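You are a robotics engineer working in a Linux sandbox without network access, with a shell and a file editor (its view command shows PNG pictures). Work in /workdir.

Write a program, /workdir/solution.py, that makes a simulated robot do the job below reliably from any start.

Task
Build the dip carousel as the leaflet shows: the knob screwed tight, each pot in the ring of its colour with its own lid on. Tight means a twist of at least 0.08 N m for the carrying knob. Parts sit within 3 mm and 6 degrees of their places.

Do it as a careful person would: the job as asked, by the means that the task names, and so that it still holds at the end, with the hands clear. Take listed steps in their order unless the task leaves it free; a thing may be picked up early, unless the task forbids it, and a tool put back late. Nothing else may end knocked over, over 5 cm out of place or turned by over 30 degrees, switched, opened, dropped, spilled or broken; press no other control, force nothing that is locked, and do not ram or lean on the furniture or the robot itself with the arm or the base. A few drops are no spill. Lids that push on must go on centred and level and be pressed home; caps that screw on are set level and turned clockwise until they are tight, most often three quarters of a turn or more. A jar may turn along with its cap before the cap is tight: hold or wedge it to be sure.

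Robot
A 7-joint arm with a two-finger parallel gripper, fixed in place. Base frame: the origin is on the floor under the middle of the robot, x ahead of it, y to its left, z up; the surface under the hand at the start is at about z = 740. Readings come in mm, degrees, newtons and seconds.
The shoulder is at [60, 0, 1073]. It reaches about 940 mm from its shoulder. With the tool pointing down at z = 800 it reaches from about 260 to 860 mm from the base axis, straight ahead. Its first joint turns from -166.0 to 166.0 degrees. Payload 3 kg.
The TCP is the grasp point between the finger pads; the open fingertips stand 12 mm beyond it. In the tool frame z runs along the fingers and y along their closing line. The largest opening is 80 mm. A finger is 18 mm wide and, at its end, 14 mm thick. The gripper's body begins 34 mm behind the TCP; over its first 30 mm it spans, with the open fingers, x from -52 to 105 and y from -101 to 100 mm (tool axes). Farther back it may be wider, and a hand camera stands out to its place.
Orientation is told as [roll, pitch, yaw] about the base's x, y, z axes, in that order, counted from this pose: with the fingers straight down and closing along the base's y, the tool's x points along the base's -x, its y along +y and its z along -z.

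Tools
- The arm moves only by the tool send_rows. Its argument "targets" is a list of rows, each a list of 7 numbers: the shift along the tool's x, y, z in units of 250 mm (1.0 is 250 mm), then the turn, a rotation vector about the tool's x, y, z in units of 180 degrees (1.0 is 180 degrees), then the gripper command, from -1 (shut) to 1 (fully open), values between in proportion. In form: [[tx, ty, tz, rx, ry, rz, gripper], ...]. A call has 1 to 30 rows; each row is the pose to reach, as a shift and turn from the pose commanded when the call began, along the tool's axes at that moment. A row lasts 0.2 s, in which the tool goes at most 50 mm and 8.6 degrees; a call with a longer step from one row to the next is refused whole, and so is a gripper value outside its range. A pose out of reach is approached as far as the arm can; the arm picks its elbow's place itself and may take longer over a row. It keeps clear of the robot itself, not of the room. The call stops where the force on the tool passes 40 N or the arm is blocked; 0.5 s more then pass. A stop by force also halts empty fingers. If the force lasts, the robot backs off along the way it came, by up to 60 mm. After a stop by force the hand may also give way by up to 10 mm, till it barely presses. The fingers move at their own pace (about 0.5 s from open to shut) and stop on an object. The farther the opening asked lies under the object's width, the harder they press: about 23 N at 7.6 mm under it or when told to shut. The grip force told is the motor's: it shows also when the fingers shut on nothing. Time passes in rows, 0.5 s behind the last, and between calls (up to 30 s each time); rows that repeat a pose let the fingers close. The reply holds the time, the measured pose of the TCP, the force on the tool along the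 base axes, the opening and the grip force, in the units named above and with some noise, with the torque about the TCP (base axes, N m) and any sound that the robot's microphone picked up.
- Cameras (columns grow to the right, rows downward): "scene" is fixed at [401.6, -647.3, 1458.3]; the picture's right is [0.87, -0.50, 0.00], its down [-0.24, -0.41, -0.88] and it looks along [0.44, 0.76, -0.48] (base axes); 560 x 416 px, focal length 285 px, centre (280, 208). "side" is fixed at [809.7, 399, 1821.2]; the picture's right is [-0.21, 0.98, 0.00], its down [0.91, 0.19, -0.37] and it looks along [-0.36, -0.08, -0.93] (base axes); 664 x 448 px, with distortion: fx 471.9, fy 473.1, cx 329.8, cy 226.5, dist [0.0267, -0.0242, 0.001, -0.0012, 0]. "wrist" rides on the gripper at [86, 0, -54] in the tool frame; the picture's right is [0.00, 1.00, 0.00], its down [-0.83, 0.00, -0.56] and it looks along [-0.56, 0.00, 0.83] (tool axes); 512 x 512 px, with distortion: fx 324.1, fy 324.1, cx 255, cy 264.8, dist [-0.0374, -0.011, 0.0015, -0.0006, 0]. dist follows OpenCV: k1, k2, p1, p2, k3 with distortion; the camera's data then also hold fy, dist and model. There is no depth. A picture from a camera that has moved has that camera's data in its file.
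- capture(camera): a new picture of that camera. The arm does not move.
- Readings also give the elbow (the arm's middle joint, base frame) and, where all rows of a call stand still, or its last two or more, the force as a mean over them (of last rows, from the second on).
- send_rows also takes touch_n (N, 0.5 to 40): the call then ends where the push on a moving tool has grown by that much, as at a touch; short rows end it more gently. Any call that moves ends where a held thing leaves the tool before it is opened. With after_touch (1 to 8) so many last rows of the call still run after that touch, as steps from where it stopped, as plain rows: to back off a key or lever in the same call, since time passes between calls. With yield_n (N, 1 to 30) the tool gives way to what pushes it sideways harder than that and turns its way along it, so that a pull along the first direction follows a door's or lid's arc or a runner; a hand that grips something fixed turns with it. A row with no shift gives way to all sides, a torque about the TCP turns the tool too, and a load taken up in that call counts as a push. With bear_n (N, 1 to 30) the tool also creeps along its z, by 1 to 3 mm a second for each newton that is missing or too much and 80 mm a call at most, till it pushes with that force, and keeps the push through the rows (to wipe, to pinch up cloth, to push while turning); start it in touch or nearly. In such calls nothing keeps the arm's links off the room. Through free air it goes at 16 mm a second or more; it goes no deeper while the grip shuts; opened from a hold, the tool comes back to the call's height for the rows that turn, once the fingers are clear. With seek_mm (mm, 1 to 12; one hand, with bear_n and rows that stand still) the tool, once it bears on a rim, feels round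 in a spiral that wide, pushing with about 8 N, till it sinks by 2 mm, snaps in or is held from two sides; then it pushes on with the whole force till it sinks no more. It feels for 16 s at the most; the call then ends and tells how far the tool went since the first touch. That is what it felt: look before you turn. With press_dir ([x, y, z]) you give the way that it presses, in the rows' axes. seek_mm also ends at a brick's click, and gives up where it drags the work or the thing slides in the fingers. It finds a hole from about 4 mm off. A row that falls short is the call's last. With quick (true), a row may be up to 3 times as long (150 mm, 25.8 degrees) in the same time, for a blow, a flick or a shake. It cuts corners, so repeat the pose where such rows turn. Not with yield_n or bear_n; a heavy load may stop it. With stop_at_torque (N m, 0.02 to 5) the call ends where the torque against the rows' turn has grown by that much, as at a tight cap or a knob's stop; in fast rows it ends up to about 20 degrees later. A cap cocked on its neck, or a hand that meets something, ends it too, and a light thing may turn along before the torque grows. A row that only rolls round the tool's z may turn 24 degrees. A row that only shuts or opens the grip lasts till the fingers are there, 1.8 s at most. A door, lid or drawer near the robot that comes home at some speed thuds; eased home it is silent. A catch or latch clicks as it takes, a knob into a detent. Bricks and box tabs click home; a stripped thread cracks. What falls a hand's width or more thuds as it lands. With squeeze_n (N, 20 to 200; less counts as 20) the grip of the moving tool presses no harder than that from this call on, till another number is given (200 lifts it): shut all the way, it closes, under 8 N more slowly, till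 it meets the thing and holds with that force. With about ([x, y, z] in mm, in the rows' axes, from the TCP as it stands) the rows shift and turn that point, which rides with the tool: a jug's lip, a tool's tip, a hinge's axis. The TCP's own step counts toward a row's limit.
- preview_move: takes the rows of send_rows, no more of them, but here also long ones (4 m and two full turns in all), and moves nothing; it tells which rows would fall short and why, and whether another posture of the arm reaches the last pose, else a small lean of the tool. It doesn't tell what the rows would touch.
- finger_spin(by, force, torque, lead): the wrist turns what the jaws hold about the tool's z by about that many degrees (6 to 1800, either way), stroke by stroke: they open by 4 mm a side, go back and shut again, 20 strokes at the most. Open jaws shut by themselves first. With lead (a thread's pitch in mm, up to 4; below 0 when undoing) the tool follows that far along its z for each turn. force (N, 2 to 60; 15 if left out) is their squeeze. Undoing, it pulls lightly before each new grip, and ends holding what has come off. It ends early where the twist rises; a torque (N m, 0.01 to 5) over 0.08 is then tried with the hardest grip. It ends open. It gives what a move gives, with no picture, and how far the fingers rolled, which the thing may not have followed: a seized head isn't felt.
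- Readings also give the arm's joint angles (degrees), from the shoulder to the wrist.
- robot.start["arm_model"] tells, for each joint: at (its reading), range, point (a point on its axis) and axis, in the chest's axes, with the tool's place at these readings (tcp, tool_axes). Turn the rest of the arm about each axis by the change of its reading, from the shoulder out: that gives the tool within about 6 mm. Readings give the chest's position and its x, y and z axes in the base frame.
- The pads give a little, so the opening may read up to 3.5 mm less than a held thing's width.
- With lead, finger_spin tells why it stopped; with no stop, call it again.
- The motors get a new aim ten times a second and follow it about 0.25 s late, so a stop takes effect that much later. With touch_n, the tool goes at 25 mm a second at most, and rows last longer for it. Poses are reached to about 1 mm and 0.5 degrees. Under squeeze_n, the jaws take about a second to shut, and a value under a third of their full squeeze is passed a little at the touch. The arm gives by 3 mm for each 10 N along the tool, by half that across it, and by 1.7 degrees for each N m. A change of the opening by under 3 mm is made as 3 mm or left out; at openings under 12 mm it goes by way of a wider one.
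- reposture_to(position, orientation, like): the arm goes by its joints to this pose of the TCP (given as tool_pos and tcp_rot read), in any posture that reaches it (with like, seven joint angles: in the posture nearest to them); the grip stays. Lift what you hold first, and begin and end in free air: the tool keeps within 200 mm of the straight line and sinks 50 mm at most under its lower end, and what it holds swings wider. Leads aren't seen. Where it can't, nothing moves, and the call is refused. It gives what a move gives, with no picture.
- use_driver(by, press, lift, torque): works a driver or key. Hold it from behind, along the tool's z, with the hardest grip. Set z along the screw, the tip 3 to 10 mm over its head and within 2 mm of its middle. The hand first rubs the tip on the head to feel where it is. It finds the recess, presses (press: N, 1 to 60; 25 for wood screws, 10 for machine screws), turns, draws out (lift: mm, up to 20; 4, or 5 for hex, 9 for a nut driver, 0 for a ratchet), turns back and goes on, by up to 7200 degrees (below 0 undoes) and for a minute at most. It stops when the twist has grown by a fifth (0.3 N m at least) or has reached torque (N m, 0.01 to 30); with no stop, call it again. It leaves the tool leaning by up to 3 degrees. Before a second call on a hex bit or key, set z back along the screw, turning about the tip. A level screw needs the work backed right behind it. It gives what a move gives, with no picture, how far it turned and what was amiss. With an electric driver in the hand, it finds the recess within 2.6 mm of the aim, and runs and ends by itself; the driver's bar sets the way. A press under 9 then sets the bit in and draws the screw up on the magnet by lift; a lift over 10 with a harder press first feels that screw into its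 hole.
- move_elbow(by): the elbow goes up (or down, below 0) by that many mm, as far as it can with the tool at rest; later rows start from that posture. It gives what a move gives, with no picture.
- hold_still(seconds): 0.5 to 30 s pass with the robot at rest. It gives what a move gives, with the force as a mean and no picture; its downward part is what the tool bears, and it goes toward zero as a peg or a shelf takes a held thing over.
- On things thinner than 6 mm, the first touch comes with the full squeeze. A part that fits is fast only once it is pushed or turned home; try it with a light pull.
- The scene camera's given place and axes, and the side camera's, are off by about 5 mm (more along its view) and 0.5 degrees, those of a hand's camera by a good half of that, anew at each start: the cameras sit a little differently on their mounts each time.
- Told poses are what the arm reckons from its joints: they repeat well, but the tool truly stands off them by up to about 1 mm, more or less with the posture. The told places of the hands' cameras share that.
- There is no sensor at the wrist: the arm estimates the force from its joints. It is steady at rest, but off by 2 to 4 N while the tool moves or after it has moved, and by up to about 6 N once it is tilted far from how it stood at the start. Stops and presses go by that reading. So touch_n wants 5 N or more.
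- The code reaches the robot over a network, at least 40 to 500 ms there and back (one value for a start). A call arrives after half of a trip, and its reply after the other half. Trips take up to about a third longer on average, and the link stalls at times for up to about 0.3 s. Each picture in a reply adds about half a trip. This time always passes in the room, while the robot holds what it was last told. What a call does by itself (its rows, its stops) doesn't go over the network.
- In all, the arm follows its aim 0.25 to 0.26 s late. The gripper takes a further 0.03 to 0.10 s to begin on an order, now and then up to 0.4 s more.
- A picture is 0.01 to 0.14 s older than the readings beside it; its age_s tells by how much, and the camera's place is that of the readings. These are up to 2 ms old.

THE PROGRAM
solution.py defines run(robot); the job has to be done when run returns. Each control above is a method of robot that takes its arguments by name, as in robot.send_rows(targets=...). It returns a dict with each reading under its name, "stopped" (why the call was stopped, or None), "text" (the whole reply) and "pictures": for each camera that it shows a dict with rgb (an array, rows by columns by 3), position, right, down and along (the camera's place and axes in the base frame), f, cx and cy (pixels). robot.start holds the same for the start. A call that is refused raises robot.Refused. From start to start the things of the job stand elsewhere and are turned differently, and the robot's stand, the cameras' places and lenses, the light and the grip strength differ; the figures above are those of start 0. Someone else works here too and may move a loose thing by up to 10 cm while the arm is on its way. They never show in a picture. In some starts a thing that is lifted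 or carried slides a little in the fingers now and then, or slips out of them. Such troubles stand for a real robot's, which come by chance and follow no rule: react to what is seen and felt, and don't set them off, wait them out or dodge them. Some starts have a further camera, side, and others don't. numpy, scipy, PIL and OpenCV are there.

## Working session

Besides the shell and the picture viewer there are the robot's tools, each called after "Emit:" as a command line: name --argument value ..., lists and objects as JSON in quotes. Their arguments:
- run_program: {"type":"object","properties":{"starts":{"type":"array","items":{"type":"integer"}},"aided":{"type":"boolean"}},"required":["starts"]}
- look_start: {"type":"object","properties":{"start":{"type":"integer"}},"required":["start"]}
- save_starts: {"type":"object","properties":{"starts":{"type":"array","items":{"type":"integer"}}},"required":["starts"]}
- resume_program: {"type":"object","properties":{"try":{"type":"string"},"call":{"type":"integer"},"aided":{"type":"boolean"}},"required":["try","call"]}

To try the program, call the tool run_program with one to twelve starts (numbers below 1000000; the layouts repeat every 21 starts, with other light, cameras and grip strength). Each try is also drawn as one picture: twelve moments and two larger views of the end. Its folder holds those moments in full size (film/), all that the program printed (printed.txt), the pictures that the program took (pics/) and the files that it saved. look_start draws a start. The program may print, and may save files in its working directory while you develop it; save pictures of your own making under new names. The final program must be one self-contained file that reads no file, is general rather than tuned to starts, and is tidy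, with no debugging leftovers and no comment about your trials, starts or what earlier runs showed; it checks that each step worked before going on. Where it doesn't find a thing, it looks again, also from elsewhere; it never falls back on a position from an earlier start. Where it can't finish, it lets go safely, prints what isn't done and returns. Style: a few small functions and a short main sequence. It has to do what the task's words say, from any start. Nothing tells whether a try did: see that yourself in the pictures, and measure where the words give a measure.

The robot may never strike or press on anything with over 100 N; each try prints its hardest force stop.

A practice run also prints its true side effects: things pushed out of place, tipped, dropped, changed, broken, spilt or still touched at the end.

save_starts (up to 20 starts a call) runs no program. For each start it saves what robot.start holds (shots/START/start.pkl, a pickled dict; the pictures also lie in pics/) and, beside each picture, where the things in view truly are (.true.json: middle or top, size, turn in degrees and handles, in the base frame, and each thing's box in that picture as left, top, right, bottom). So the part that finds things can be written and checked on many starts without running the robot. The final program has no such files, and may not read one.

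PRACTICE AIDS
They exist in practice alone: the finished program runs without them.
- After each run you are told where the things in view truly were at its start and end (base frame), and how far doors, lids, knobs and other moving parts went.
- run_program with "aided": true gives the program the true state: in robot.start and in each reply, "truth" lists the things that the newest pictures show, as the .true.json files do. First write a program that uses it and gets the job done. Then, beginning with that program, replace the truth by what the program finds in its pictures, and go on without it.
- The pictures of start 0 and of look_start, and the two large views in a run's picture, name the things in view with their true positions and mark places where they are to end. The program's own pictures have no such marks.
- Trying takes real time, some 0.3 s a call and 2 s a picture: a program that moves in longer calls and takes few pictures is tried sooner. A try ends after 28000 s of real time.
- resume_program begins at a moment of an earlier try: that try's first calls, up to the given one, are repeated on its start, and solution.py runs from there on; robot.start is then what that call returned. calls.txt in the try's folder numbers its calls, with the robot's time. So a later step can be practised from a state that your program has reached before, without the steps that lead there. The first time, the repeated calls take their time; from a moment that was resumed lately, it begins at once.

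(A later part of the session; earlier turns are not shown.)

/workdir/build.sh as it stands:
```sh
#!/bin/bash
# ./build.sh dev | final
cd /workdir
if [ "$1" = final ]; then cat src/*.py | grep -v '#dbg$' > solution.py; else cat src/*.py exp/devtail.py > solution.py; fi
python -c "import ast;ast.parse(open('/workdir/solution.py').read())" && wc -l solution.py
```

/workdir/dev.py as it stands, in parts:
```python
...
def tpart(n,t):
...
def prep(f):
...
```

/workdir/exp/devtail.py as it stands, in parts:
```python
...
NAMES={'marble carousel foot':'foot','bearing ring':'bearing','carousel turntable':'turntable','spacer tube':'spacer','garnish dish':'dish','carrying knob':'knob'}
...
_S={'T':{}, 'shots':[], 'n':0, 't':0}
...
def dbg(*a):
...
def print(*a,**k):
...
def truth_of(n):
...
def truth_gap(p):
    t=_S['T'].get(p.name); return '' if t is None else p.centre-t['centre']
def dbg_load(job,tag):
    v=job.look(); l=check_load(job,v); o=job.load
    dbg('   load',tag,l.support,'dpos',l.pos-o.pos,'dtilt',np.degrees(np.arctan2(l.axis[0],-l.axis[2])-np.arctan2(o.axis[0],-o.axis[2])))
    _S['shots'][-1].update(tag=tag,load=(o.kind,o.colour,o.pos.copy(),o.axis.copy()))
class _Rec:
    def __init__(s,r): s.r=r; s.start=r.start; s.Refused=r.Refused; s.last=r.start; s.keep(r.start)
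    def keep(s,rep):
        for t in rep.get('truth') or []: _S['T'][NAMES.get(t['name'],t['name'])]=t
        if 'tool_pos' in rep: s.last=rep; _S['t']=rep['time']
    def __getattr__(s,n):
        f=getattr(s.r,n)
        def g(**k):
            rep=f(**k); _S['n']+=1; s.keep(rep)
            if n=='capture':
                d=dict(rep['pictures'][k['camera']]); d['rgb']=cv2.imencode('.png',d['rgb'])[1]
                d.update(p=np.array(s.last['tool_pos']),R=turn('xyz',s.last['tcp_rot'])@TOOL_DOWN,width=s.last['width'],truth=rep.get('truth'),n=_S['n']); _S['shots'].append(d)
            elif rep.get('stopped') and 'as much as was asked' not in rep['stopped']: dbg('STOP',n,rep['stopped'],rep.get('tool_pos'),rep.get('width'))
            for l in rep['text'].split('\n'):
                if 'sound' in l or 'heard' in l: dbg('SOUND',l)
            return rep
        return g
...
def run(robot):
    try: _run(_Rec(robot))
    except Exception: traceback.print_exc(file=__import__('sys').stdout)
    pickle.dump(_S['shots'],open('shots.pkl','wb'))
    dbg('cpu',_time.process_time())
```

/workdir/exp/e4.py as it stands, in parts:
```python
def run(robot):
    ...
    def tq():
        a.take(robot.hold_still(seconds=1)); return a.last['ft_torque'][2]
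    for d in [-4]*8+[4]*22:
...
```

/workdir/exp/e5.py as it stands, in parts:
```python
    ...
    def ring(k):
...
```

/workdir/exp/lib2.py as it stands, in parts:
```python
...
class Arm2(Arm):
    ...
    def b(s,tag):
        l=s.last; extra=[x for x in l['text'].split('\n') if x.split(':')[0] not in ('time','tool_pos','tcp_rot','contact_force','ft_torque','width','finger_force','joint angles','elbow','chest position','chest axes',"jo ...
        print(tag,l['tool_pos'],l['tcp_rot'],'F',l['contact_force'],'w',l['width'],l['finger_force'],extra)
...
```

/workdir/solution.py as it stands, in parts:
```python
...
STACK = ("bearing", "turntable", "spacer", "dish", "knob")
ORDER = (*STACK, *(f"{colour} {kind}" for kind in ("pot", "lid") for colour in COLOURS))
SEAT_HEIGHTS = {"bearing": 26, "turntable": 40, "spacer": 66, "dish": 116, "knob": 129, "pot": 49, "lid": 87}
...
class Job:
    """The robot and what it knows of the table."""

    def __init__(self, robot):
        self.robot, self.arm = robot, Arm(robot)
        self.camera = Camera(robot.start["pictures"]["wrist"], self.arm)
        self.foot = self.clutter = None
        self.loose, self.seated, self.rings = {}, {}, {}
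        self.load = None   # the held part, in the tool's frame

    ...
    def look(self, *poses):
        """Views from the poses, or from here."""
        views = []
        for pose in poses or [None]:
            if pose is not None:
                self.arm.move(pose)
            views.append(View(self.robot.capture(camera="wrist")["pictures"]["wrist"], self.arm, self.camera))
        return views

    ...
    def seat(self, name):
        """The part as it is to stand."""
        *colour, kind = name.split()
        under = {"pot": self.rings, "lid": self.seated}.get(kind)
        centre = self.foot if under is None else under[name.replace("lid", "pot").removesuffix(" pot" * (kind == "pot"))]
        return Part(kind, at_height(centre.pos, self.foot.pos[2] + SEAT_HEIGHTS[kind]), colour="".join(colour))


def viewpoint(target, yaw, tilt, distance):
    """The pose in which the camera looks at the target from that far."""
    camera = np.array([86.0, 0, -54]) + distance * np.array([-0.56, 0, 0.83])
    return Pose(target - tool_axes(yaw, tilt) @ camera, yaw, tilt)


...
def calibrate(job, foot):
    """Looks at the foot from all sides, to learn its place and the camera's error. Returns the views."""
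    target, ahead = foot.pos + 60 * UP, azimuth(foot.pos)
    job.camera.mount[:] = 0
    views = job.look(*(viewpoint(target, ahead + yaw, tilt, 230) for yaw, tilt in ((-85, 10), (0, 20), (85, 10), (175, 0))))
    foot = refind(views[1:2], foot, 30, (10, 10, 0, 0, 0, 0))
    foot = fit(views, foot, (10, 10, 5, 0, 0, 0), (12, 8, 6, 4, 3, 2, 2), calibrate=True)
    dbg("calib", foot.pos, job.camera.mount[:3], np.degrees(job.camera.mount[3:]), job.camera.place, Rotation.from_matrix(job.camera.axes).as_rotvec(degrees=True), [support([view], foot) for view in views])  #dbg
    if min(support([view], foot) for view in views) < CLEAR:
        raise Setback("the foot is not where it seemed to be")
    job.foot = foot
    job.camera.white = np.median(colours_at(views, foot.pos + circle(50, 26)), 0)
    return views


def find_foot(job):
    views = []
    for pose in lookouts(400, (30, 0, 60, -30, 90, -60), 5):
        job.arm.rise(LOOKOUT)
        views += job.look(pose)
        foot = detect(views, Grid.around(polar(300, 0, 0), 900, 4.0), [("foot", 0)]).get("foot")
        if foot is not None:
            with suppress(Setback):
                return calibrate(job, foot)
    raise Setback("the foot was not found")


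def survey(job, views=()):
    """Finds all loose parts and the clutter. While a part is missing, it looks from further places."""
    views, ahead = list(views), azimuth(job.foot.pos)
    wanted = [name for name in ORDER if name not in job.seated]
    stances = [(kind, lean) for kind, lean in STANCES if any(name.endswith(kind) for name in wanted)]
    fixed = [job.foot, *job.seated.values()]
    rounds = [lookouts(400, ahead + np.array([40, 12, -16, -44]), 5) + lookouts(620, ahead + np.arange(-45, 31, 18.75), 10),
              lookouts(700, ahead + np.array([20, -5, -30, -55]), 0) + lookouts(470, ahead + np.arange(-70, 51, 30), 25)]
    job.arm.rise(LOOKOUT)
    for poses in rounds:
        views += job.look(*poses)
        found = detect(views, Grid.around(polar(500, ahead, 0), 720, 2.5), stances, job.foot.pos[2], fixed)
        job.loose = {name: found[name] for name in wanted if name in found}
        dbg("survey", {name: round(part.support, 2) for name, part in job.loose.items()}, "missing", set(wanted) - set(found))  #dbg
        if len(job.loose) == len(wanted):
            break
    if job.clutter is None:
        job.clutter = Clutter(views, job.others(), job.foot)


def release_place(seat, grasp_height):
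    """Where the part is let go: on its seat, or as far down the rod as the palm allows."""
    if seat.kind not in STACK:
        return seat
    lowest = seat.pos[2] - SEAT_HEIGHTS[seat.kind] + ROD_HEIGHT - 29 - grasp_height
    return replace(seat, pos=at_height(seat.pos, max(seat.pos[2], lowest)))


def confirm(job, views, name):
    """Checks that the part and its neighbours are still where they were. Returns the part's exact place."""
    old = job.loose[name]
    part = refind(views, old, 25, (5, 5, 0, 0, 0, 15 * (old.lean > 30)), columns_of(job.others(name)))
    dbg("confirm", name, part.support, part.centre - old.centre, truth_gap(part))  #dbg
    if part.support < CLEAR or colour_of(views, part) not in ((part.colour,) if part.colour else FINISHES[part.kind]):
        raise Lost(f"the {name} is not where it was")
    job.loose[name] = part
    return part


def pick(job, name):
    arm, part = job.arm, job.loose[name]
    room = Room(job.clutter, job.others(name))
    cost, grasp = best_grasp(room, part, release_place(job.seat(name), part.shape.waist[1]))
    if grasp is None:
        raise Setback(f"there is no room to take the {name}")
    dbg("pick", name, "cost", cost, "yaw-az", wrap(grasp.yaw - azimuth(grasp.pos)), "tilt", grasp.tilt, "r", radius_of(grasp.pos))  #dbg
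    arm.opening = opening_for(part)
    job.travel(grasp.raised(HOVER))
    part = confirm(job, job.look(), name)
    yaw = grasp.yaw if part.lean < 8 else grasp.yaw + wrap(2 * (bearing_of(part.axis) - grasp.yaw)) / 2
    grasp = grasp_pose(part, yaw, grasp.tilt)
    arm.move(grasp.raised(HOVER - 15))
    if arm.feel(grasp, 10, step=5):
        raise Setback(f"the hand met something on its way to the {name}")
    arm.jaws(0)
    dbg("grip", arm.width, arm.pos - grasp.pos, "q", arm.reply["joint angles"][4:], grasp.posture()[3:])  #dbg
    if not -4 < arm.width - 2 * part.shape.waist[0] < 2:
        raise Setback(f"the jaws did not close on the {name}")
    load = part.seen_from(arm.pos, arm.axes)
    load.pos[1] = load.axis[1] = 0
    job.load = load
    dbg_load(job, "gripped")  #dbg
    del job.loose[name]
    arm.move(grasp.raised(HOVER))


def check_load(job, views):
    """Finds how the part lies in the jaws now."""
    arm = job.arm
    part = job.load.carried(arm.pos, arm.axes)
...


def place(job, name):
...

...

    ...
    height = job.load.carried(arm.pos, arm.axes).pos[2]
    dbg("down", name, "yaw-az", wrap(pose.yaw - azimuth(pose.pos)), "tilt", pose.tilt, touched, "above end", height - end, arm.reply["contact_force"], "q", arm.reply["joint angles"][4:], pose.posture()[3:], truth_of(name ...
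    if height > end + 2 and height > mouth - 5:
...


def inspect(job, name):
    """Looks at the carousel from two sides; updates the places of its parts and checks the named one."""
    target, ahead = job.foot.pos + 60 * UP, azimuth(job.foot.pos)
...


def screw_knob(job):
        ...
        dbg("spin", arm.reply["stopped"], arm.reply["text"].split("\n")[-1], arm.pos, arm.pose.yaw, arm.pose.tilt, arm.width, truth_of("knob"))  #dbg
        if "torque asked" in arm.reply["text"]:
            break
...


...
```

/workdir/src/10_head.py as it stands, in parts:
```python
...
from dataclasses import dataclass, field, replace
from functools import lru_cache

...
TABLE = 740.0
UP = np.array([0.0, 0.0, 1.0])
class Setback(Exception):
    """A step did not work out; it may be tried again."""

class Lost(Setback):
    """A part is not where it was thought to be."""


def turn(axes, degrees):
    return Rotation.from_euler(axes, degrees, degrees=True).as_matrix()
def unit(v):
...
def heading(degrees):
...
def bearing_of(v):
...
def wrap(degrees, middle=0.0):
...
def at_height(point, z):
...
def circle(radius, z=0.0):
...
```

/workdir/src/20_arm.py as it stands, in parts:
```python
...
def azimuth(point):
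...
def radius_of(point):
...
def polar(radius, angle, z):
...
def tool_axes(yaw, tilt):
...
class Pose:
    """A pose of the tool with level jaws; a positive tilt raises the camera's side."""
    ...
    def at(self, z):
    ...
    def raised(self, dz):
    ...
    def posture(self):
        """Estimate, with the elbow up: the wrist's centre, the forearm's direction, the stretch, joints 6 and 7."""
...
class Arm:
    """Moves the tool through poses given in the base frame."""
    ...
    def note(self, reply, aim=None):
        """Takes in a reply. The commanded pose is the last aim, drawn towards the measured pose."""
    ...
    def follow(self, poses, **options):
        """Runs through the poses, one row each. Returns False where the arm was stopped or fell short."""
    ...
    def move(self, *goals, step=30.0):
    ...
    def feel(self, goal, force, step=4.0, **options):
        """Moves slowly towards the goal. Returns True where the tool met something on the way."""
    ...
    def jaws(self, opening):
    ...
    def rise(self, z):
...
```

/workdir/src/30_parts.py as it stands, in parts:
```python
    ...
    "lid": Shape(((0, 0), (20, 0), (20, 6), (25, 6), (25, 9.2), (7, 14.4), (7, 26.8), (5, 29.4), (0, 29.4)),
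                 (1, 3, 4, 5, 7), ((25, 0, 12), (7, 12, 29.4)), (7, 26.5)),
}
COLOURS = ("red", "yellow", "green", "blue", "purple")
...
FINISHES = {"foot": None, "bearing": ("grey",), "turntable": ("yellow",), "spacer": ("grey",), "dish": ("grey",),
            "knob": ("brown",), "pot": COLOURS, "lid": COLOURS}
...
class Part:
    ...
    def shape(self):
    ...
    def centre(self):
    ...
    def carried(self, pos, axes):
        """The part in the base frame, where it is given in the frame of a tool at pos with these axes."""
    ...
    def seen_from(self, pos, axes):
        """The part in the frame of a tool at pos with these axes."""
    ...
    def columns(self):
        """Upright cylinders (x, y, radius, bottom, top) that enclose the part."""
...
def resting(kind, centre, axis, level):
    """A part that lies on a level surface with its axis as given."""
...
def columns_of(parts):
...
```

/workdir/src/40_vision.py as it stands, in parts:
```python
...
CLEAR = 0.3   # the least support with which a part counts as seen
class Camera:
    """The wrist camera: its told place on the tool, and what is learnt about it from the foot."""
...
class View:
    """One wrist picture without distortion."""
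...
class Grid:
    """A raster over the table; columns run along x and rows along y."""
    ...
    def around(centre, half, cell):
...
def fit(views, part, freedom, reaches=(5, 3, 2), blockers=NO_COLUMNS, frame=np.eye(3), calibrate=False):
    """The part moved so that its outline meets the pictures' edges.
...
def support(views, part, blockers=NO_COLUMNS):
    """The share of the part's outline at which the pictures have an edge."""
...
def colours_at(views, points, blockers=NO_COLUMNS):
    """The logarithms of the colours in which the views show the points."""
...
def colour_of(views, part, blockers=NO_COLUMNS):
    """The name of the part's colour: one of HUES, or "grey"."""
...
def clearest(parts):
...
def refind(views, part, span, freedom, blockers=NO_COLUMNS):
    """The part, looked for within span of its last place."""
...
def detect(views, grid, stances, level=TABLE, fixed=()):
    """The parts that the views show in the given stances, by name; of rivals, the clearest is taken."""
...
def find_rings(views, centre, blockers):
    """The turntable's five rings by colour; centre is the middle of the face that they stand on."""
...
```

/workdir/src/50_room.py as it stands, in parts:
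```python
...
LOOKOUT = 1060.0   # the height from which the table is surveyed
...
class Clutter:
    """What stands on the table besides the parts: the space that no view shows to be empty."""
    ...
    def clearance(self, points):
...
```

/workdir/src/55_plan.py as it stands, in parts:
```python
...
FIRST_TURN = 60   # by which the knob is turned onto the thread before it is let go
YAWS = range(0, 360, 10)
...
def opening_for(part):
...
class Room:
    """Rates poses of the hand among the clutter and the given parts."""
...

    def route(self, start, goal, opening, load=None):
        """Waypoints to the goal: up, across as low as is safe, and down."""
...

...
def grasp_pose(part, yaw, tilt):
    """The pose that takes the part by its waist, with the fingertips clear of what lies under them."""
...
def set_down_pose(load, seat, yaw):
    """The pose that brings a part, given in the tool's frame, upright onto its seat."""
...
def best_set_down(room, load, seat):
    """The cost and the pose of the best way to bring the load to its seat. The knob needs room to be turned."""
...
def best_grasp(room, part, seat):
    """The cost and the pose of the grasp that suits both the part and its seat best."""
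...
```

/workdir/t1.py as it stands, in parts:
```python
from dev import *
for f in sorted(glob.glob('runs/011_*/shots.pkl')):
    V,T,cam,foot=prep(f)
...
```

Emit:
resume_program --try "runs/013_start44" --call 264

```text
start 44: the program ran to its end; ended at 695 s after 14 calls; force stops 0; side effects: none; picture: runs/015_start44/film.png
truly, at the start (base frame, mm): bearing ring middle [398.0, 140.0, 747.0], turned -50.0 degrees; carousel turntable middle [134.0, 642.0, 753.0], turned 34.0 degrees; spacer tube middle [156.0, 337.0, 765.0], turned -54.0 degrees; garnish dish middle [319.0, 532.0, 747.0], turned -79.0 degrees; red dip pot middle [708.0, 116.0, 762.0], turned 100.0 degrees; red pot lid middle [343.0, 223.0, 755.0], turned 15.0 degrees; yellow dip pot middle [742.0, 336.0, 762.0], turned -108.0 degrees; yellow pot lid middle [221.0, 271.0, 755.0], turned -81.0 degrees; green dip pot middle [531.0, 339.0, 762.0], turned -39.0 degrees; green pot lid middle [557.0, 117.0, 755.0], turned 111.0 degrees; blue dip pot middle [481.0, 283.0, 762.0], turned 137.0 degrees; blue pot lid middle [621.0, 197.0, 755.0], turned -26.0 degrees; purple dip pot middle [819.0, 269.0, 762.0], turned 116.0 degrees; purple pot lid middle [474.0, 35.0, 755.0], turned 165.0 degrees; carrying knob middle [345.0, 105.0, 756.0], turned 122.0 degrees; juice pan middle [700.0, -133.0, 755.0], turned -20.0 degrees
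truly, at the end (base frame, mm): carousel turntable middle [396.0, 382.0, 793.0], turned -6.0 degrees; spacer tube middle [396.0, 382.0, 831.0], turned -53.0 degrees; garnish dish middle [396.0, 382.0, 863.0], turned 44.0 degrees; red dip pot middle [389.0, 313.0, 812.0], turned -109.0 degrees; red pot lid middle [390.0, 314.0, 842.0], turned -111.0 degrees; yellow dip pot middle [460.0, 352.0, 812.0], turned -88.0 degrees; yellow pot lid middle [221.0, 271.0, 755.0], turned -81.0 degrees; green dip pot middle [443.0, 435.0, 812.0], turned 29.0 degrees; green pot lid middle [557.0, 117.0, 755.0], turned 111.0 degrees; blue dip pot middle [361.0, 443.0, 812.0], turned -23.0 degrees; blue pot lid middle [621.0, 197.0, 755.0], turned -26.0 degrees; purple dip pot middle [327.0, 367.0, 812.0], turned 66.0 degrees; purple pot lid middle [474.0, 35.0, 755.0], turned 165.0 degrees; carrying knob middle [396.0, 382.0, 881.0], turned -39.0 degrees; wheel knob middle [675.0, 11.0, 751.0], turned -45.0 degrees; slatted press basket middle [813.0, 0.0, 771.0], turned -45.0 degrees
up [-78.6, 26.1, 131.6, 166.3, -34.2, 41.5, -5.2] [137.9, -75.9, 1381.1] 654.0
out [-83.4, -16.2, 119.7, 136.4, 23.4, 37.7, -16.7] [117.0, 135.2, 1365.1] 656.8
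az0 [-127.0, -37.0, 123.0, 114.1, 40.5, 51.1, -26.3] [251.1, 139.1, 1298.1] 660.2
look [-65.3, 29.2, 138.9, 141.5, -19.5, 68.1, 16.8] [151.2, -67.9, 1379.0] 666.8
repo [68.4, -21.8, 1.6, 142.0, 0.5, 65.3, -0.1] [43.0, -37.0, 1397.0] 671.9
er_force: 0.1
joint angles: [68.4, -21.8, 1.6, 142.0, 0.5, 65.3, -0.1]
elbow: [43.0, -37.0, 1397.0]
chest position: [-0.0, -0.0, 1073.1]
chest axes: [[1.0, 0.0, 0.0], [0.0, 1.0, 0.0], [0.0, 0.0, 1.0]]
(330, 60, 830) [65.7, -16.0, -6.9, 168.7, -3.7, 26.8, -28.0] [65.9, -11.9, 1399.1] 674.1
(330, 60, 780) [66.7, -4.1, -7.2, 168.6, -1.2, 15.1, -29.7] [93.0, 49.9, 1394.1] 675.2
(330, 60, 900) [66.1, -29.4, -6.9, 165.7, -5.1, 43.7, -26.0] [35.1, -80.2, 1389.0] 677.0
(550, 40, 900) [55.0, 8.9, -15.3, 125.2, 3.6, 46.4, -32.8] [150.9, 92.0, 1373.1] 679.8
(330, 0, 830) [27.8, -18.3, -33.2, 168.2, -20.6, 28.8, -15.8] [50.8, -56.1, 1395.1] 683.6
(600, 40, 900) [56.5, 16.8, -17.3, 114.4, 6.6, 49.5, -34.5] [173.0, 126.0, 1352.9] 687.8
(300, 50, 830) [60.0, -22.2, -13.1, 173.5, -10.3, 28.5, -23.1] [54.2, -47.9, 1395.8] 690.8
(600, 10, 900) [39.8, 18.5, -31.5, 114.5, 12.3, 50.3, -38.1] [216.2, 73.9, 1350.0] 695.1
```

```bash
cd /workdir; python - <<'E'
s=open('src/30_parts.py').read()
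s=s.replace("((25, 0, 12), (7, 12, 29.4)), (7, 26.5))","((25, 0, 13.5), (7, 13.5, 29.4)), (7, 28))")
open('src/30_parts.py','w').write(s)
s=open('src/20_arm.py').read()
s=s.rstrip('\n')+'''

    def unwind(self, height):
        """Brings the shoulder back to its usual posture where it has twisted itself."""
        if abs(self.reply["joint angles"][2]) > 55:
            angle = azimuth(self.pos)
            self.rise(height)
            self.move(Pose(polar(450, angle, height), angle + 45, 0))
            self.note(self.robot.reposture_to(position=self.pos.tolist(), orientation=self.reply["tcp_rot"],
                                              like=[angle, -10, 0, 135, 0, 55, -45]))


'''
open('src/20_arm.py','w').write(s)
s=open('src/55_plan.py').read()
s+='''def best_lay_down(room, load, pose, spots):
    """The pose that lays the load, held in that pose, on one of the spots so that it is easy to take again."""
    part = load.carried(pose.pos, pose.axes)
    part = resting(part.kind, part.centre, UP if part.lean < 45 else unit(at_height(part.axis, 0)), TABLE)
    load, tilt = replace(load, colour=""), pose.tilt + part.lean - load.carried(pose.pos, pose.axes).lean * 0
    return None


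''' if 0 else '''def best_lay_down(room, load, tilt, spots):
    """The pose that puts the load on one of the spots so that it is easy to take again, and the part as it then lies."""
    best = np.inf, None, None
    for spot in sorted(spots, key=room.spot_cost)[:10]:
        for yaw in YAWS[::2]:
            part = resting(load.kind, spot, tool_axes(yaw, tilt) @ load.axis, TABLE)
            pose = Pose(part.pos - tool_axes(yaw, tilt) @ load.pos, yaw, tilt)
            cost = room.spot_cost(spot) + room.cost(pose, part)
            if cost < best[0] and part.lean > 45:
                cost += min(room.cost(grasp_pose(part, bearing_of(part.axis), lean), part) for lean in (35, 45))
            if cost < best[0]:
                best = cost, pose, replace(part, colour=load.colour)
    return best[1:]


'''
s=s.replace('''    def route(self''','''    def spot_cost(self, spot):
        """How cramped or far off a place on the table is."""
        free = min(*(np.linalg.norm(self.columns[:, :2] - spot[:2], axis=1) - self.columns[:, 2]),
                   self.clutter.clearance(at_height(spot, TABLE)[None])[0])
        return max(110 - free, 0)**2 / 150 + abs(radius_of(spot) - 580) / 40

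    def route(self''')
open('src/55_plan.py','w').write(s)
E
cat > src/60_job.py <<'E'
# ---------------------------------------------------------------- finding things

STACK = ("bearing", "turntable", "spacer", "dish", "knob")
ORDER = (*STACK, *(f"{colour} {kind}" for kind in ("pot", "lid") for colour in COLOURS))
SEAT_HEIGHTS = {"bearing": 26, "turntable": 40, "spacer": 66, "dish": 116, "knob": 129, "pot": 49, "lid": 87}
MOUTH_HEIGHTS = {"pot": 57, "lid": 93}   # where a part enters its seat; all others enter at the rod's top
ROD_HEIGHT, TIGHT_KNOB_HEIGHT, PITCH = 132, 122, 1.25
STANCES = [(kind, 0) for kind in SEAT_HEIGHTS] + [("knob", 90), ("spacer", 90), ("pot", 90)]
HOVER = 60.0   # above a grasp


class Job:
    """The robot and what it knows of the table."""

    def __init__(self, robot):
        self.robot, self.arm = robot, Arm(robot)
        self.camera = Camera(robot.start["pictures"]["wrist"], self.arm)
        self.foot = self.clutter = None
        self.loose, self.seated, self.rings = {}, {}, {}
        self.spots = []    # places that are known to be on the table
        self.load = None   # the held part, in the tool's frame

    def others(self, name=None):
        return [part for part in (self.foot, *self.loose.values(), *self.seated.values()) if part.name != name]

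    def room(self, name=None):
        return Room(self.clutter, self.others(name))

    def look(self, *poses):
        """Views from the poses, or from here."""
        views = []
        for pose in poses or [None]:
            if pose is not None:
                self.arm.move(pose)
            views.append(View(self.robot.capture(camera="wrist")["pictures"]["wrist"], self.arm, self.camera))
        return views

    def travel(self, goal):
        self.arm.move(*self.room().route(self.arm.pose, goal, self.arm.opening, self.load))

    def holds(self):
        return self.load is not None and -5 < self.arm.width - 2 * self.load.shape.waist[0] < 2.5

    def held(self):
        return self.load.carried(self.arm.pos, self.arm.axes)

    def seat(self, name):
        """The part as it is to stand."""
        colour, _, kind = name.rpartition(" ")
        under = self.rings[colour] if kind == "pot" else self.seated[f"{colour} pot"] if kind == "lid" else self.foot
        return Part(kind, at_height(under.pos, self.foot.pos[2] + SEAT_HEIGHTS[kind]), colour=colour)


def viewpoint(target, yaw, tilt, distance):
    """The pose in which the camera looks at the target from that far."""
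    camera = np.array([86.0, 0, -54]) + distance * np.array([-0.56, 0, 0.83])
    return Pose(target - tool_axes(yaw, tilt) @ camera, yaw, tilt)


def lookouts(radius, angles, tilt):
    return [Pose(polar(radius, angle, LOOKOUT), angle, tilt) for angle in angles]


def calibrate(job, foot):
    """Looks at the foot from all sides, to learn its place and the camera's error. Returns the views."""
    target, ahead = foot.pos + 60 * UP, azimuth(foot.pos)
    job.camera.mount[:] = 0
    views = job.look(*(viewpoint(target, ahead + yaw, tilt, 230) for yaw, tilt in ((-85, 10), (0, 25), (85, -15), (175, 0))))
    foot = refind(views[1:2], foot, 30, (10, 10, 0, 0, 0, 0))
    foot = fit(views, foot, (10, 10, 0.3, 0, 0, 0), (12, 8, 6, 4, 3, 2, 2), calibrate=True)
    dbg("calib", foot.pos, job.camera.mount[:3], np.degrees(job.camera.mount[3:]), job.camera.place, Rotation.from_matrix(job.camera.axes).as_rotvec(degrees=True), [support([view], foot) for view in views])  #dbg
    if min(support([view], foot) for view in views) < CLEAR:
        raise Setback("the foot is not where it seemed to be")
    job.foot = foot
    job.camera.white = np.median(colours_at(views, foot.pos + circle(50, 26)), 0)
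    return views


def find_foot(job):
    views = []
    for pose in lookouts(400, (30, 0, 60, -30, 90, -60), 5):
        job.arm.rise(LOOKOUT)
        views += job.look(pose)
        foot = detect(views, Grid.around(polar(300, 0, 0), 900, 4.0), [("foot", 0)]).get("foot")
        if foot is not None:
            with suppress(Setback):
                return calibrate(job, foot)
            views.clear()
    raise Setback("the foot was not found")


def survey(job, views=()):
    """Finds all loose parts and the clutter. While a part is missing, it looks from further places."""
    views, ahead = list(views), azimuth(job.foot.pos)
    wanted = [name for name in ORDER if name not in job.seated]
    stances = [(kind, lean) for kind, lean in STANCES if any(name.endswith(kind) for name in wanted)]
    fixed = [job.foot, *job.seated.values()]
    rounds = [lookouts(420, ahead + np.array([40, 12, -16, -44]), 5) + lookouts(620, ahead + np.linspace(-45, 30, 5), 10),
              lookouts(700, ahead + np.array([20, -5, -30, -55]), 0) + lookouts(470, ahead + np.linspace(-70, 50, 5), 25)]
    job.arm.rise(LOOKOUT)
    job.arm.opening = 80.0
    for poses in rounds:
        views += job.look(*poses)
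        found = detect(views, Grid.around(polar(500, ahead, 0), 720, 2.5), stances, job.foot.pos[2], fixed)
        job.loose = {name: found[name] for name in wanted if name in found}
        dbg("survey", *(f"{name}:{part.support:.2f}" + f"/{part.lean:.0f}" * int(part.lean > 5) for name, part in job.loose.items()), "missing", set(wanted) - set(found))  #dbg
        if len(job.loose) == len(wanted):
            break
    if job.clutter is None:
        job.clutter = Clutter(views, job.others(), job.foot)
        job.spots = [(a.centre + b.centre) / 2 for a, b in combinations_with_replacement(job.loose.values(), 2)]


def confirm(job, name):
    """Checks from here that the part is still where it was. Returns its exact place."""
    views, old = job.look(), job.loose[name]
    part = refind(views, old, 25, (5, 5, 0, 0, 0, 15 * (old.lean > 30)), columns_of(job.others(name)))
    dbg("confirm", name, part.support, part.centre - old.centre, truth_gap(part))  #dbg
    if part.support < CLEAR or colour_of(views, part) not in ((part.colour,) if part.colour else FINISHES[part.kind]):
        del job.loose[name]
        raise Setback(f"the {name} is not where it was")
    job.loose[name] = part
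    return part


def check_load(job, views):
    """Finds how the part lies in the jaws now."""
    arm = job.arm
    still = fit(views, job.held(), (0.4, 0.3, 0.4, 0.3, 0.5, 0.3), (3, 2), frame=arm.axes)
    guesses = [job.load.carried(np.array([x, 0, z]), turn("y", angle)).carried(arm.pos, arm.axes)
               for x in (-4, 0, 4) for z in (-2, 1, 4, 7) for angle in (-8, 0, 8)]
    moved = clearest(fit(views, guess, (3, 0.3, 3, 0.3, 5, 0.3), (6, 4, 3, 2), frame=arm.axes) for guess in guesses)
    dbg_load(job, still, moved)  #dbg
    if moved.support > 1.25 * still.support + 0.06:
        job.load = moved.seen_from(arm.pos, arm.axes)


def inspect(job, name):
    """Looks at the carousel from two sides; updates the places of its parts and checks the named one."""
    target, ahead = job.foot.pos + 60 * UP, azimuth(job.foot.pos)
    yaws = sorted((ahead - 85, ahead + 85), key=lambda yaw: abs(yaw - job.arm.pose.yaw))
    poses = [viewpoint(target, yaw, -10, 270) for yaw in yaws]
    job.travel(poses[0])
    views = job.look() + job.look(poses[1])
    if "turntable" in job.seated:
        blockers = columns_of([part for part in job.seated.values() if part.kind != "turntable"])
        rings = find_rings(views, job.seat("turntable").pos + 9 * UP, blockers)
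        for part in job.seated.values():
            if part.colour:
                part.pos = part.pos + rings[part.colour].pos - job.rings[part.colour].pos
        job.rings = rings
        dbg("rings", bearing_of(rings["red"].pos - job.foot.pos), [ring.support for ring in rings.values()])  #dbg
    seat = job.seated[name]
    above = [part for part in job.seated.values() if part.name != name and part.kind != "turntable" and part.centre[2] > seat.pos[2]]
    part = fit(views, seat, (2, 2, 3, 3, 3, 0), blockers=columns_of(above))
    dbg("inspect", name, part.support, part.pos - seat.pos, part.lean, truth_of(name))  #dbg
    if part.support < CLEAR or abs(part.pos[2] - seat.pos[2]) > 2.8 or part.lean > 5:
        del job.seated[name]
        raise Setback(f"the {name} does not sit in its place")
    if name not in STACK:
        seat.pos = at_height(part.pos, seat.pos[2])


# ---------------------------------------------------------------- handling things

PROBES = [(0, 0), (1.8, 0), (-1.8, 0), (3.6, 0), (-3.6, 0), (0, 1.8), (0, -1.8), (5.4, 0), (-5.4, 0)]


def release_place(seat, grasp_height):
    """Where the part is let go: on its seat, or as far down the rod as the palm allows."""
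    if seat.kind not in STACK:
        return seat
    lowest = seat.pos[2] - SEAT_HEIGHTS[seat.kind] + ROD_HEIGHT - 29 - grasp_height
    return replace(seat, pos=at_height(seat.pos, max(seat.pos[2], lowest)))


def pick(job, name, grasp):
    arm = job.arm
    dbg("pick", name, "yaw-az", wrap(grasp.yaw - azimuth(grasp.pos)), "tilt", grasp.tilt, "r", radius_of(grasp.pos))  #dbg
    arm.opening = opening_for(job.loose[name])
    job.travel(grasp.raised(HOVER))
    part = confirm(job, name)
    yaw = grasp.yaw if part.lean < 8 else grasp.yaw + wrap(2 * (bearing_of(part.axis) - grasp.yaw)) / 2
    grasp = grasp_pose(part, yaw, grasp.tilt)
    arm.move(grasp.raised(HOVER - 15))
    del job.loose[name]
    if arm.feel(grasp, 10, step=5):
        raise Setback(f"the hand met something on its way to the {name}")
    arm.jaws(0)
    dbg("grip", arm.width, arm.pos - grasp.pos, "q", arm.reply["joint angles"], grasp.posture()[3:])  #dbg
    job.load = part.seen_from(arm.pos, arm.axes)
    job.load.pos[1] = job.load.axis[1] = 0
    if not job.holds():
        raise Setback(f"the jaws did not close on the {name}")
    arm.move(grasp.raised(HOVER))


def let_go(job):
    job.arm.jaws(opening_for(job.load))
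    job.load = None
    job.arm.move(job.arm.pose.raised(HOVER))


def lay_down(job):
    """Puts the held part on a free spot of the table."""
    lean = np.degrees(np.arctan2(job.load.axis[0], -job.load.axis[2]))
    tilt = min((lean + side for side in (-90, 0, 90)), key=lambda angle: abs(angle - job.arm.pose.tilt))
    pose, part = best_lay_down(job.room(), job.load, tilt, job.spots)
    if pose is None:
        raise Setback(f"there is no free spot for the {job.load.name}")
    job.travel(pose.raised(HOVER))
    job.arm.move(pose.raised(15))
    job.arm.feel(pose.raised(-2), 7, step=3)
    dbg("laid", part.centre, job.arm.pos - pose.pos)  #dbg
    job.loose[part.name] = part
    let_go(job)


def fetch(job, name):
    """Takes the part in a way that suits its seat; where there is none, it first moves the part."""
    job.arm.unwind(LOOKOUT)
    if name not in job.loose:
        survey(job)
    if name not in job.loose:
        raise Setback(f"the {name} was not found")
    for _ in range(3):
        part, room = job.loose[name], job.room(name)
        cost, grasp = best_grasp(room, part, release_place(job.seat(name), part.shape.waist[1]))
        plain_cost, plain_grasp = best_grasp(room, part, None)
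        dbg("costs", name, cost, plain_cost)  #dbg
        if plain_grasp is None:
            break
        if cost < plain_cost + 55:
            return pick(job, name, grasp)
        pick(job, name, plain_grasp)
        lay_down(job)
    raise Setback(f"there is no room to take the {name}")


def lower_into(job, seat, yaw):
    """Lowers the load through its seat's mouth; where it stands on the rim, it tries a little to the side."""
    arm, mouth = job.arm, job.foot.pos[2] + MOUTH_HEIGHTS.get(seat.kind, ROD_HEIGHT)
    end = release_place(seat, -job.load.pos @ job.load.axis).pos[2]
    for ahead, aside in PROBES:
        place = seat.pos + ahead * heading(yaw) + aside * heading(yaw + 90)
        pose = set_down_pose(job.load, replace(seat, pos=at_height(place, mouth)), yaw)
        arm.move(pose.raised(5))
        arm.feel(pose.raised(end - mouth - 4 * (end == seat.pos[2])), 8, step=3)
        depth = mouth - job.held().pos[2]
        dbg("down", seat.name, (ahead, aside), "yaw-az", wrap(pose.yaw - azimuth(pose.pos)), "tilt", pose.tilt, "above end", mouth - depth - end, arm.reply["contact_force"], "q", arm.reply["joint angles"], pose.posture()[3:], truth_of(seat.name))  #dbg
        if not job.holds():
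            raise Setback(f"the {seat.name} slipped out")
        if depth > min((mouth - end) / 2 - 0.5, 6):
            return
    raise Setback(f"the {seat.name} does not go in")


def start_thread(job):
    """Turns the knob about its own axis, so that its thread takes."""
    start = job.arm.pose
    knob = job.load.carried(start.pos, start.axes)
    job.arm.follow([set_down_pose(job.load, knob, start.yaw - angle) for angle in range(3, FIRST_TURN + 1, 3)])
    dbg("turned", job.arm.reply["stopped"], job.arm.reply["contact_force"], truth_of("knob"))  #dbg


def place(job, name):
    seat = job.seat(name)
    mouth = job.foot.pos[2] + MOUTH_HEIGHTS.get(seat.kind, ROD_HEIGHT)
    cost, pose = best_set_down(job.room(), job.load, release_place(seat, -job.load.pos @ job.load.axis))
    if cost == np.inf:
        raise Setback(f"the {name} can't be set down as it is held")
    job.travel(set_down_pose(job.load, replace(seat, pos=at_height(seat.pos, mouth + 20)), pose.yaw))
    check_load(job, job.look())
    lower_into(job, seat, pose.yaw)
    if name == "knob":
        start_thread(job)
    job.seated[name] = seat
    let_go(job)


def screw_knob(job):
    arm, knob = job.arm, job.seated["knob"]
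    ahead = azimuth(knob.pos)
    grasp = grasp_pose(knob, ahead + 45, 0)
    arm.opening = opening_for(knob)
    job.travel(grasp.raised(HOVER))
    arm.feel(grasp, 10)
    for _ in range(8):
        arm.note(job.robot.finger_spin(by=540, force=25, torque=0.2, lead=PITCH))
        dbg("spin", arm.reply["text"].split("\n")[-1], arm.pos, arm.pose.yaw, arm.pose.tilt, arm.width, truth_of("knob"))  #dbg
        if "torque asked" in arm.reply["text"]:
            break
        arm.move(replace(grasp.at(arm.pos[2]), yaw=arm.pose.yaw))
    knob.pos = at_height(knob.pos, job.foot.pos[2] + TIGHT_KNOB_HEIGHT)
    grasp = grasp_pose(knob, arm.pose.yaw, 0)
    arm.move(grasp)
    arm.jaws(0)
    arm.follow([replace(grasp, yaw=grasp.yaw - angle) for angle in range(2, 49, 2)], stop_at_torque=0.3)
    dbg("tighten", arm.reply["stopped"], arm.pose.yaw - grasp.yaw, arm.reply["ft_torque"], truth_of("knob"))  #dbg
    arm.jaws(opening_for(knob))
    arm.move(grasp.raised(HOVER))


def recover(job):
    """Frees the hand after a setback: a held part is laid on the table."""
    arm = job.arm
    if job.holds():
        arm.move(arm.pose.raised(30))
        lay_down(job)
    else:
        job.load = None
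        arm.jaws(max(arm.opening, arm.width + 10))
        arm.rise(min(arm.pos[2] + HOVER, LOOKOUT))


def mount(job, name):
    """Brings one part to its place, in several attempts if need be. Returns whether it sits."""
    for _ in range(6):
        try:
            fetch(job, name)
            place(job, name)
            inspect(job, name)
            if name == "knob":
                screw_knob(job)
                inspect(job, name)
            return True
        except Setback as why:
            print(why)
            dbg_scene(job, name)  #dbg
            recover(job)
    return False


def run(robot):
    job = Job(robot)
    survey(job, find_foot(job))
    for name in ORDER:
        if not mount(job, name):
            print("not done:", name)
            break
    job.arm.rise(LOOKOUT)
E
sed -i 's/^from functools import lru_cache/&\nfrom itertools import combinations_with_replacement/' src/10_head.py
python - <<'E'
s=open('/workdir/src/10_head.py').read()
s=s.replace('''class Lost(Setback):
    """A part is not where it was thought to be."""


''','')
open('/workdir/src/10_head.py','w').write(s)
s=open('/workdir/exp/devtail.py').read()
a=s.index('def dbg_load'); b=s.index('class _Rec')
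s=s[:a]+'''def dbg_load(job,still,moved):
    o=job.load; a=job.arm; l=moved.seen_from(a.pos,a.axes); t=_S['T'].get(o.name)
    dbg('   load',o.name,'still',still.support,'moved',moved.support,l.centre-o.centre,np.degrees(np.arctan2(l.axis[0],-l.axis[2])-np.arctan2(o.axis[0],-o.axis[2])),*(['TRUE',(np.array(t['centre'])-a.pos)@a.axes-o.centre,t['tilt']] if t else []))
    _S['shots'][-1].update(load=(o.kind,o.colour,o.pos.copy(),o.axis.copy()))
def dbg_scene(job,name):
    dbg('   state',job.arm.pos,job.arm.width,truth_of(name))
'''+s[b:]
s=s.replace("    except Exception: traceback.print_exc(file=__import__('sys').stdout)","    except Exception: print(traceback.format_exc()[-700:])")
open('/workdir/exp/devtail.py','w').write(s)
E
./build.sh dev; cat > t8.py <<'E'
from dev import *
for f in sorted(glob.glob('runs/011_*/shots.pkl')):
    V,T,cam,foot=prep(f)
    P={n:tpart(n,t) for n,t in T.items() if n in NAMES.values()}
    C=Clutter(V,P.values(),foot); t0=time.time()
    spots=[(a.centre+b.centre)/2 for a,b in combinations_with_replacement([p for p in P.values() if p.kind!='foot'],2)]
    for n,z in {'bearing':26,'turntable':40,'spacer':66,'dish':116}.items(): P[n]=replace(P[n],pos=foot.pos+z*UP)
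    k=P.pop('knob'); room=Room(C,P.values()); seat=replace(k,pos=foot.pos+129*UP,axis=UP)
    c,g=best_grasp(room,k,seat); c0,g0=best_grasp(room,k,None)
    pose,k2=best_lay_down(room,k.seen_from(g0.pos,g0.axes),g0.tilt,spots)
    c2,g2=best_grasp(room,k2,seat)
    print(f[9:16],round(c),round(c0),g0.tilt,'->',radius_of(k2.pos).round(),wrap(bearing_of(k2.axis)-azimuth(k2.pos)).round(),round(c2),g2.tilt,round(time.time()-t0,1)) if c<np.inf else print(f[9:16],c,round(c0),g0.tilt,'->',radius_of(k2.pos).round(),wrap(bearing_of(k2.axis)-azimuth(k2.pos)).round(),c2,g2 and g2.tilt,round(time.time()-t0,1))
E
python t8.py
```

```text
1271 solution.py
start42 inf 3 0 -> 669.0 65.0 24.2840265844996 40 1.4
start44 24 6 20 -> 622.0 127.0 24 45 1.8
start46 27 2 0 -> 640.0 143.0 23 45 1.6Traceback (most recent call last):
  File "/workdir/t8.py", line 10, in <module>
    pose,k2=best_lay_down(room,k.seen_from(g0.pos,g0.axes),g0.tilt,spots)
                                           ^^^^^^
AttributeError: 'NoneType' object has no attribute 'pos'
```

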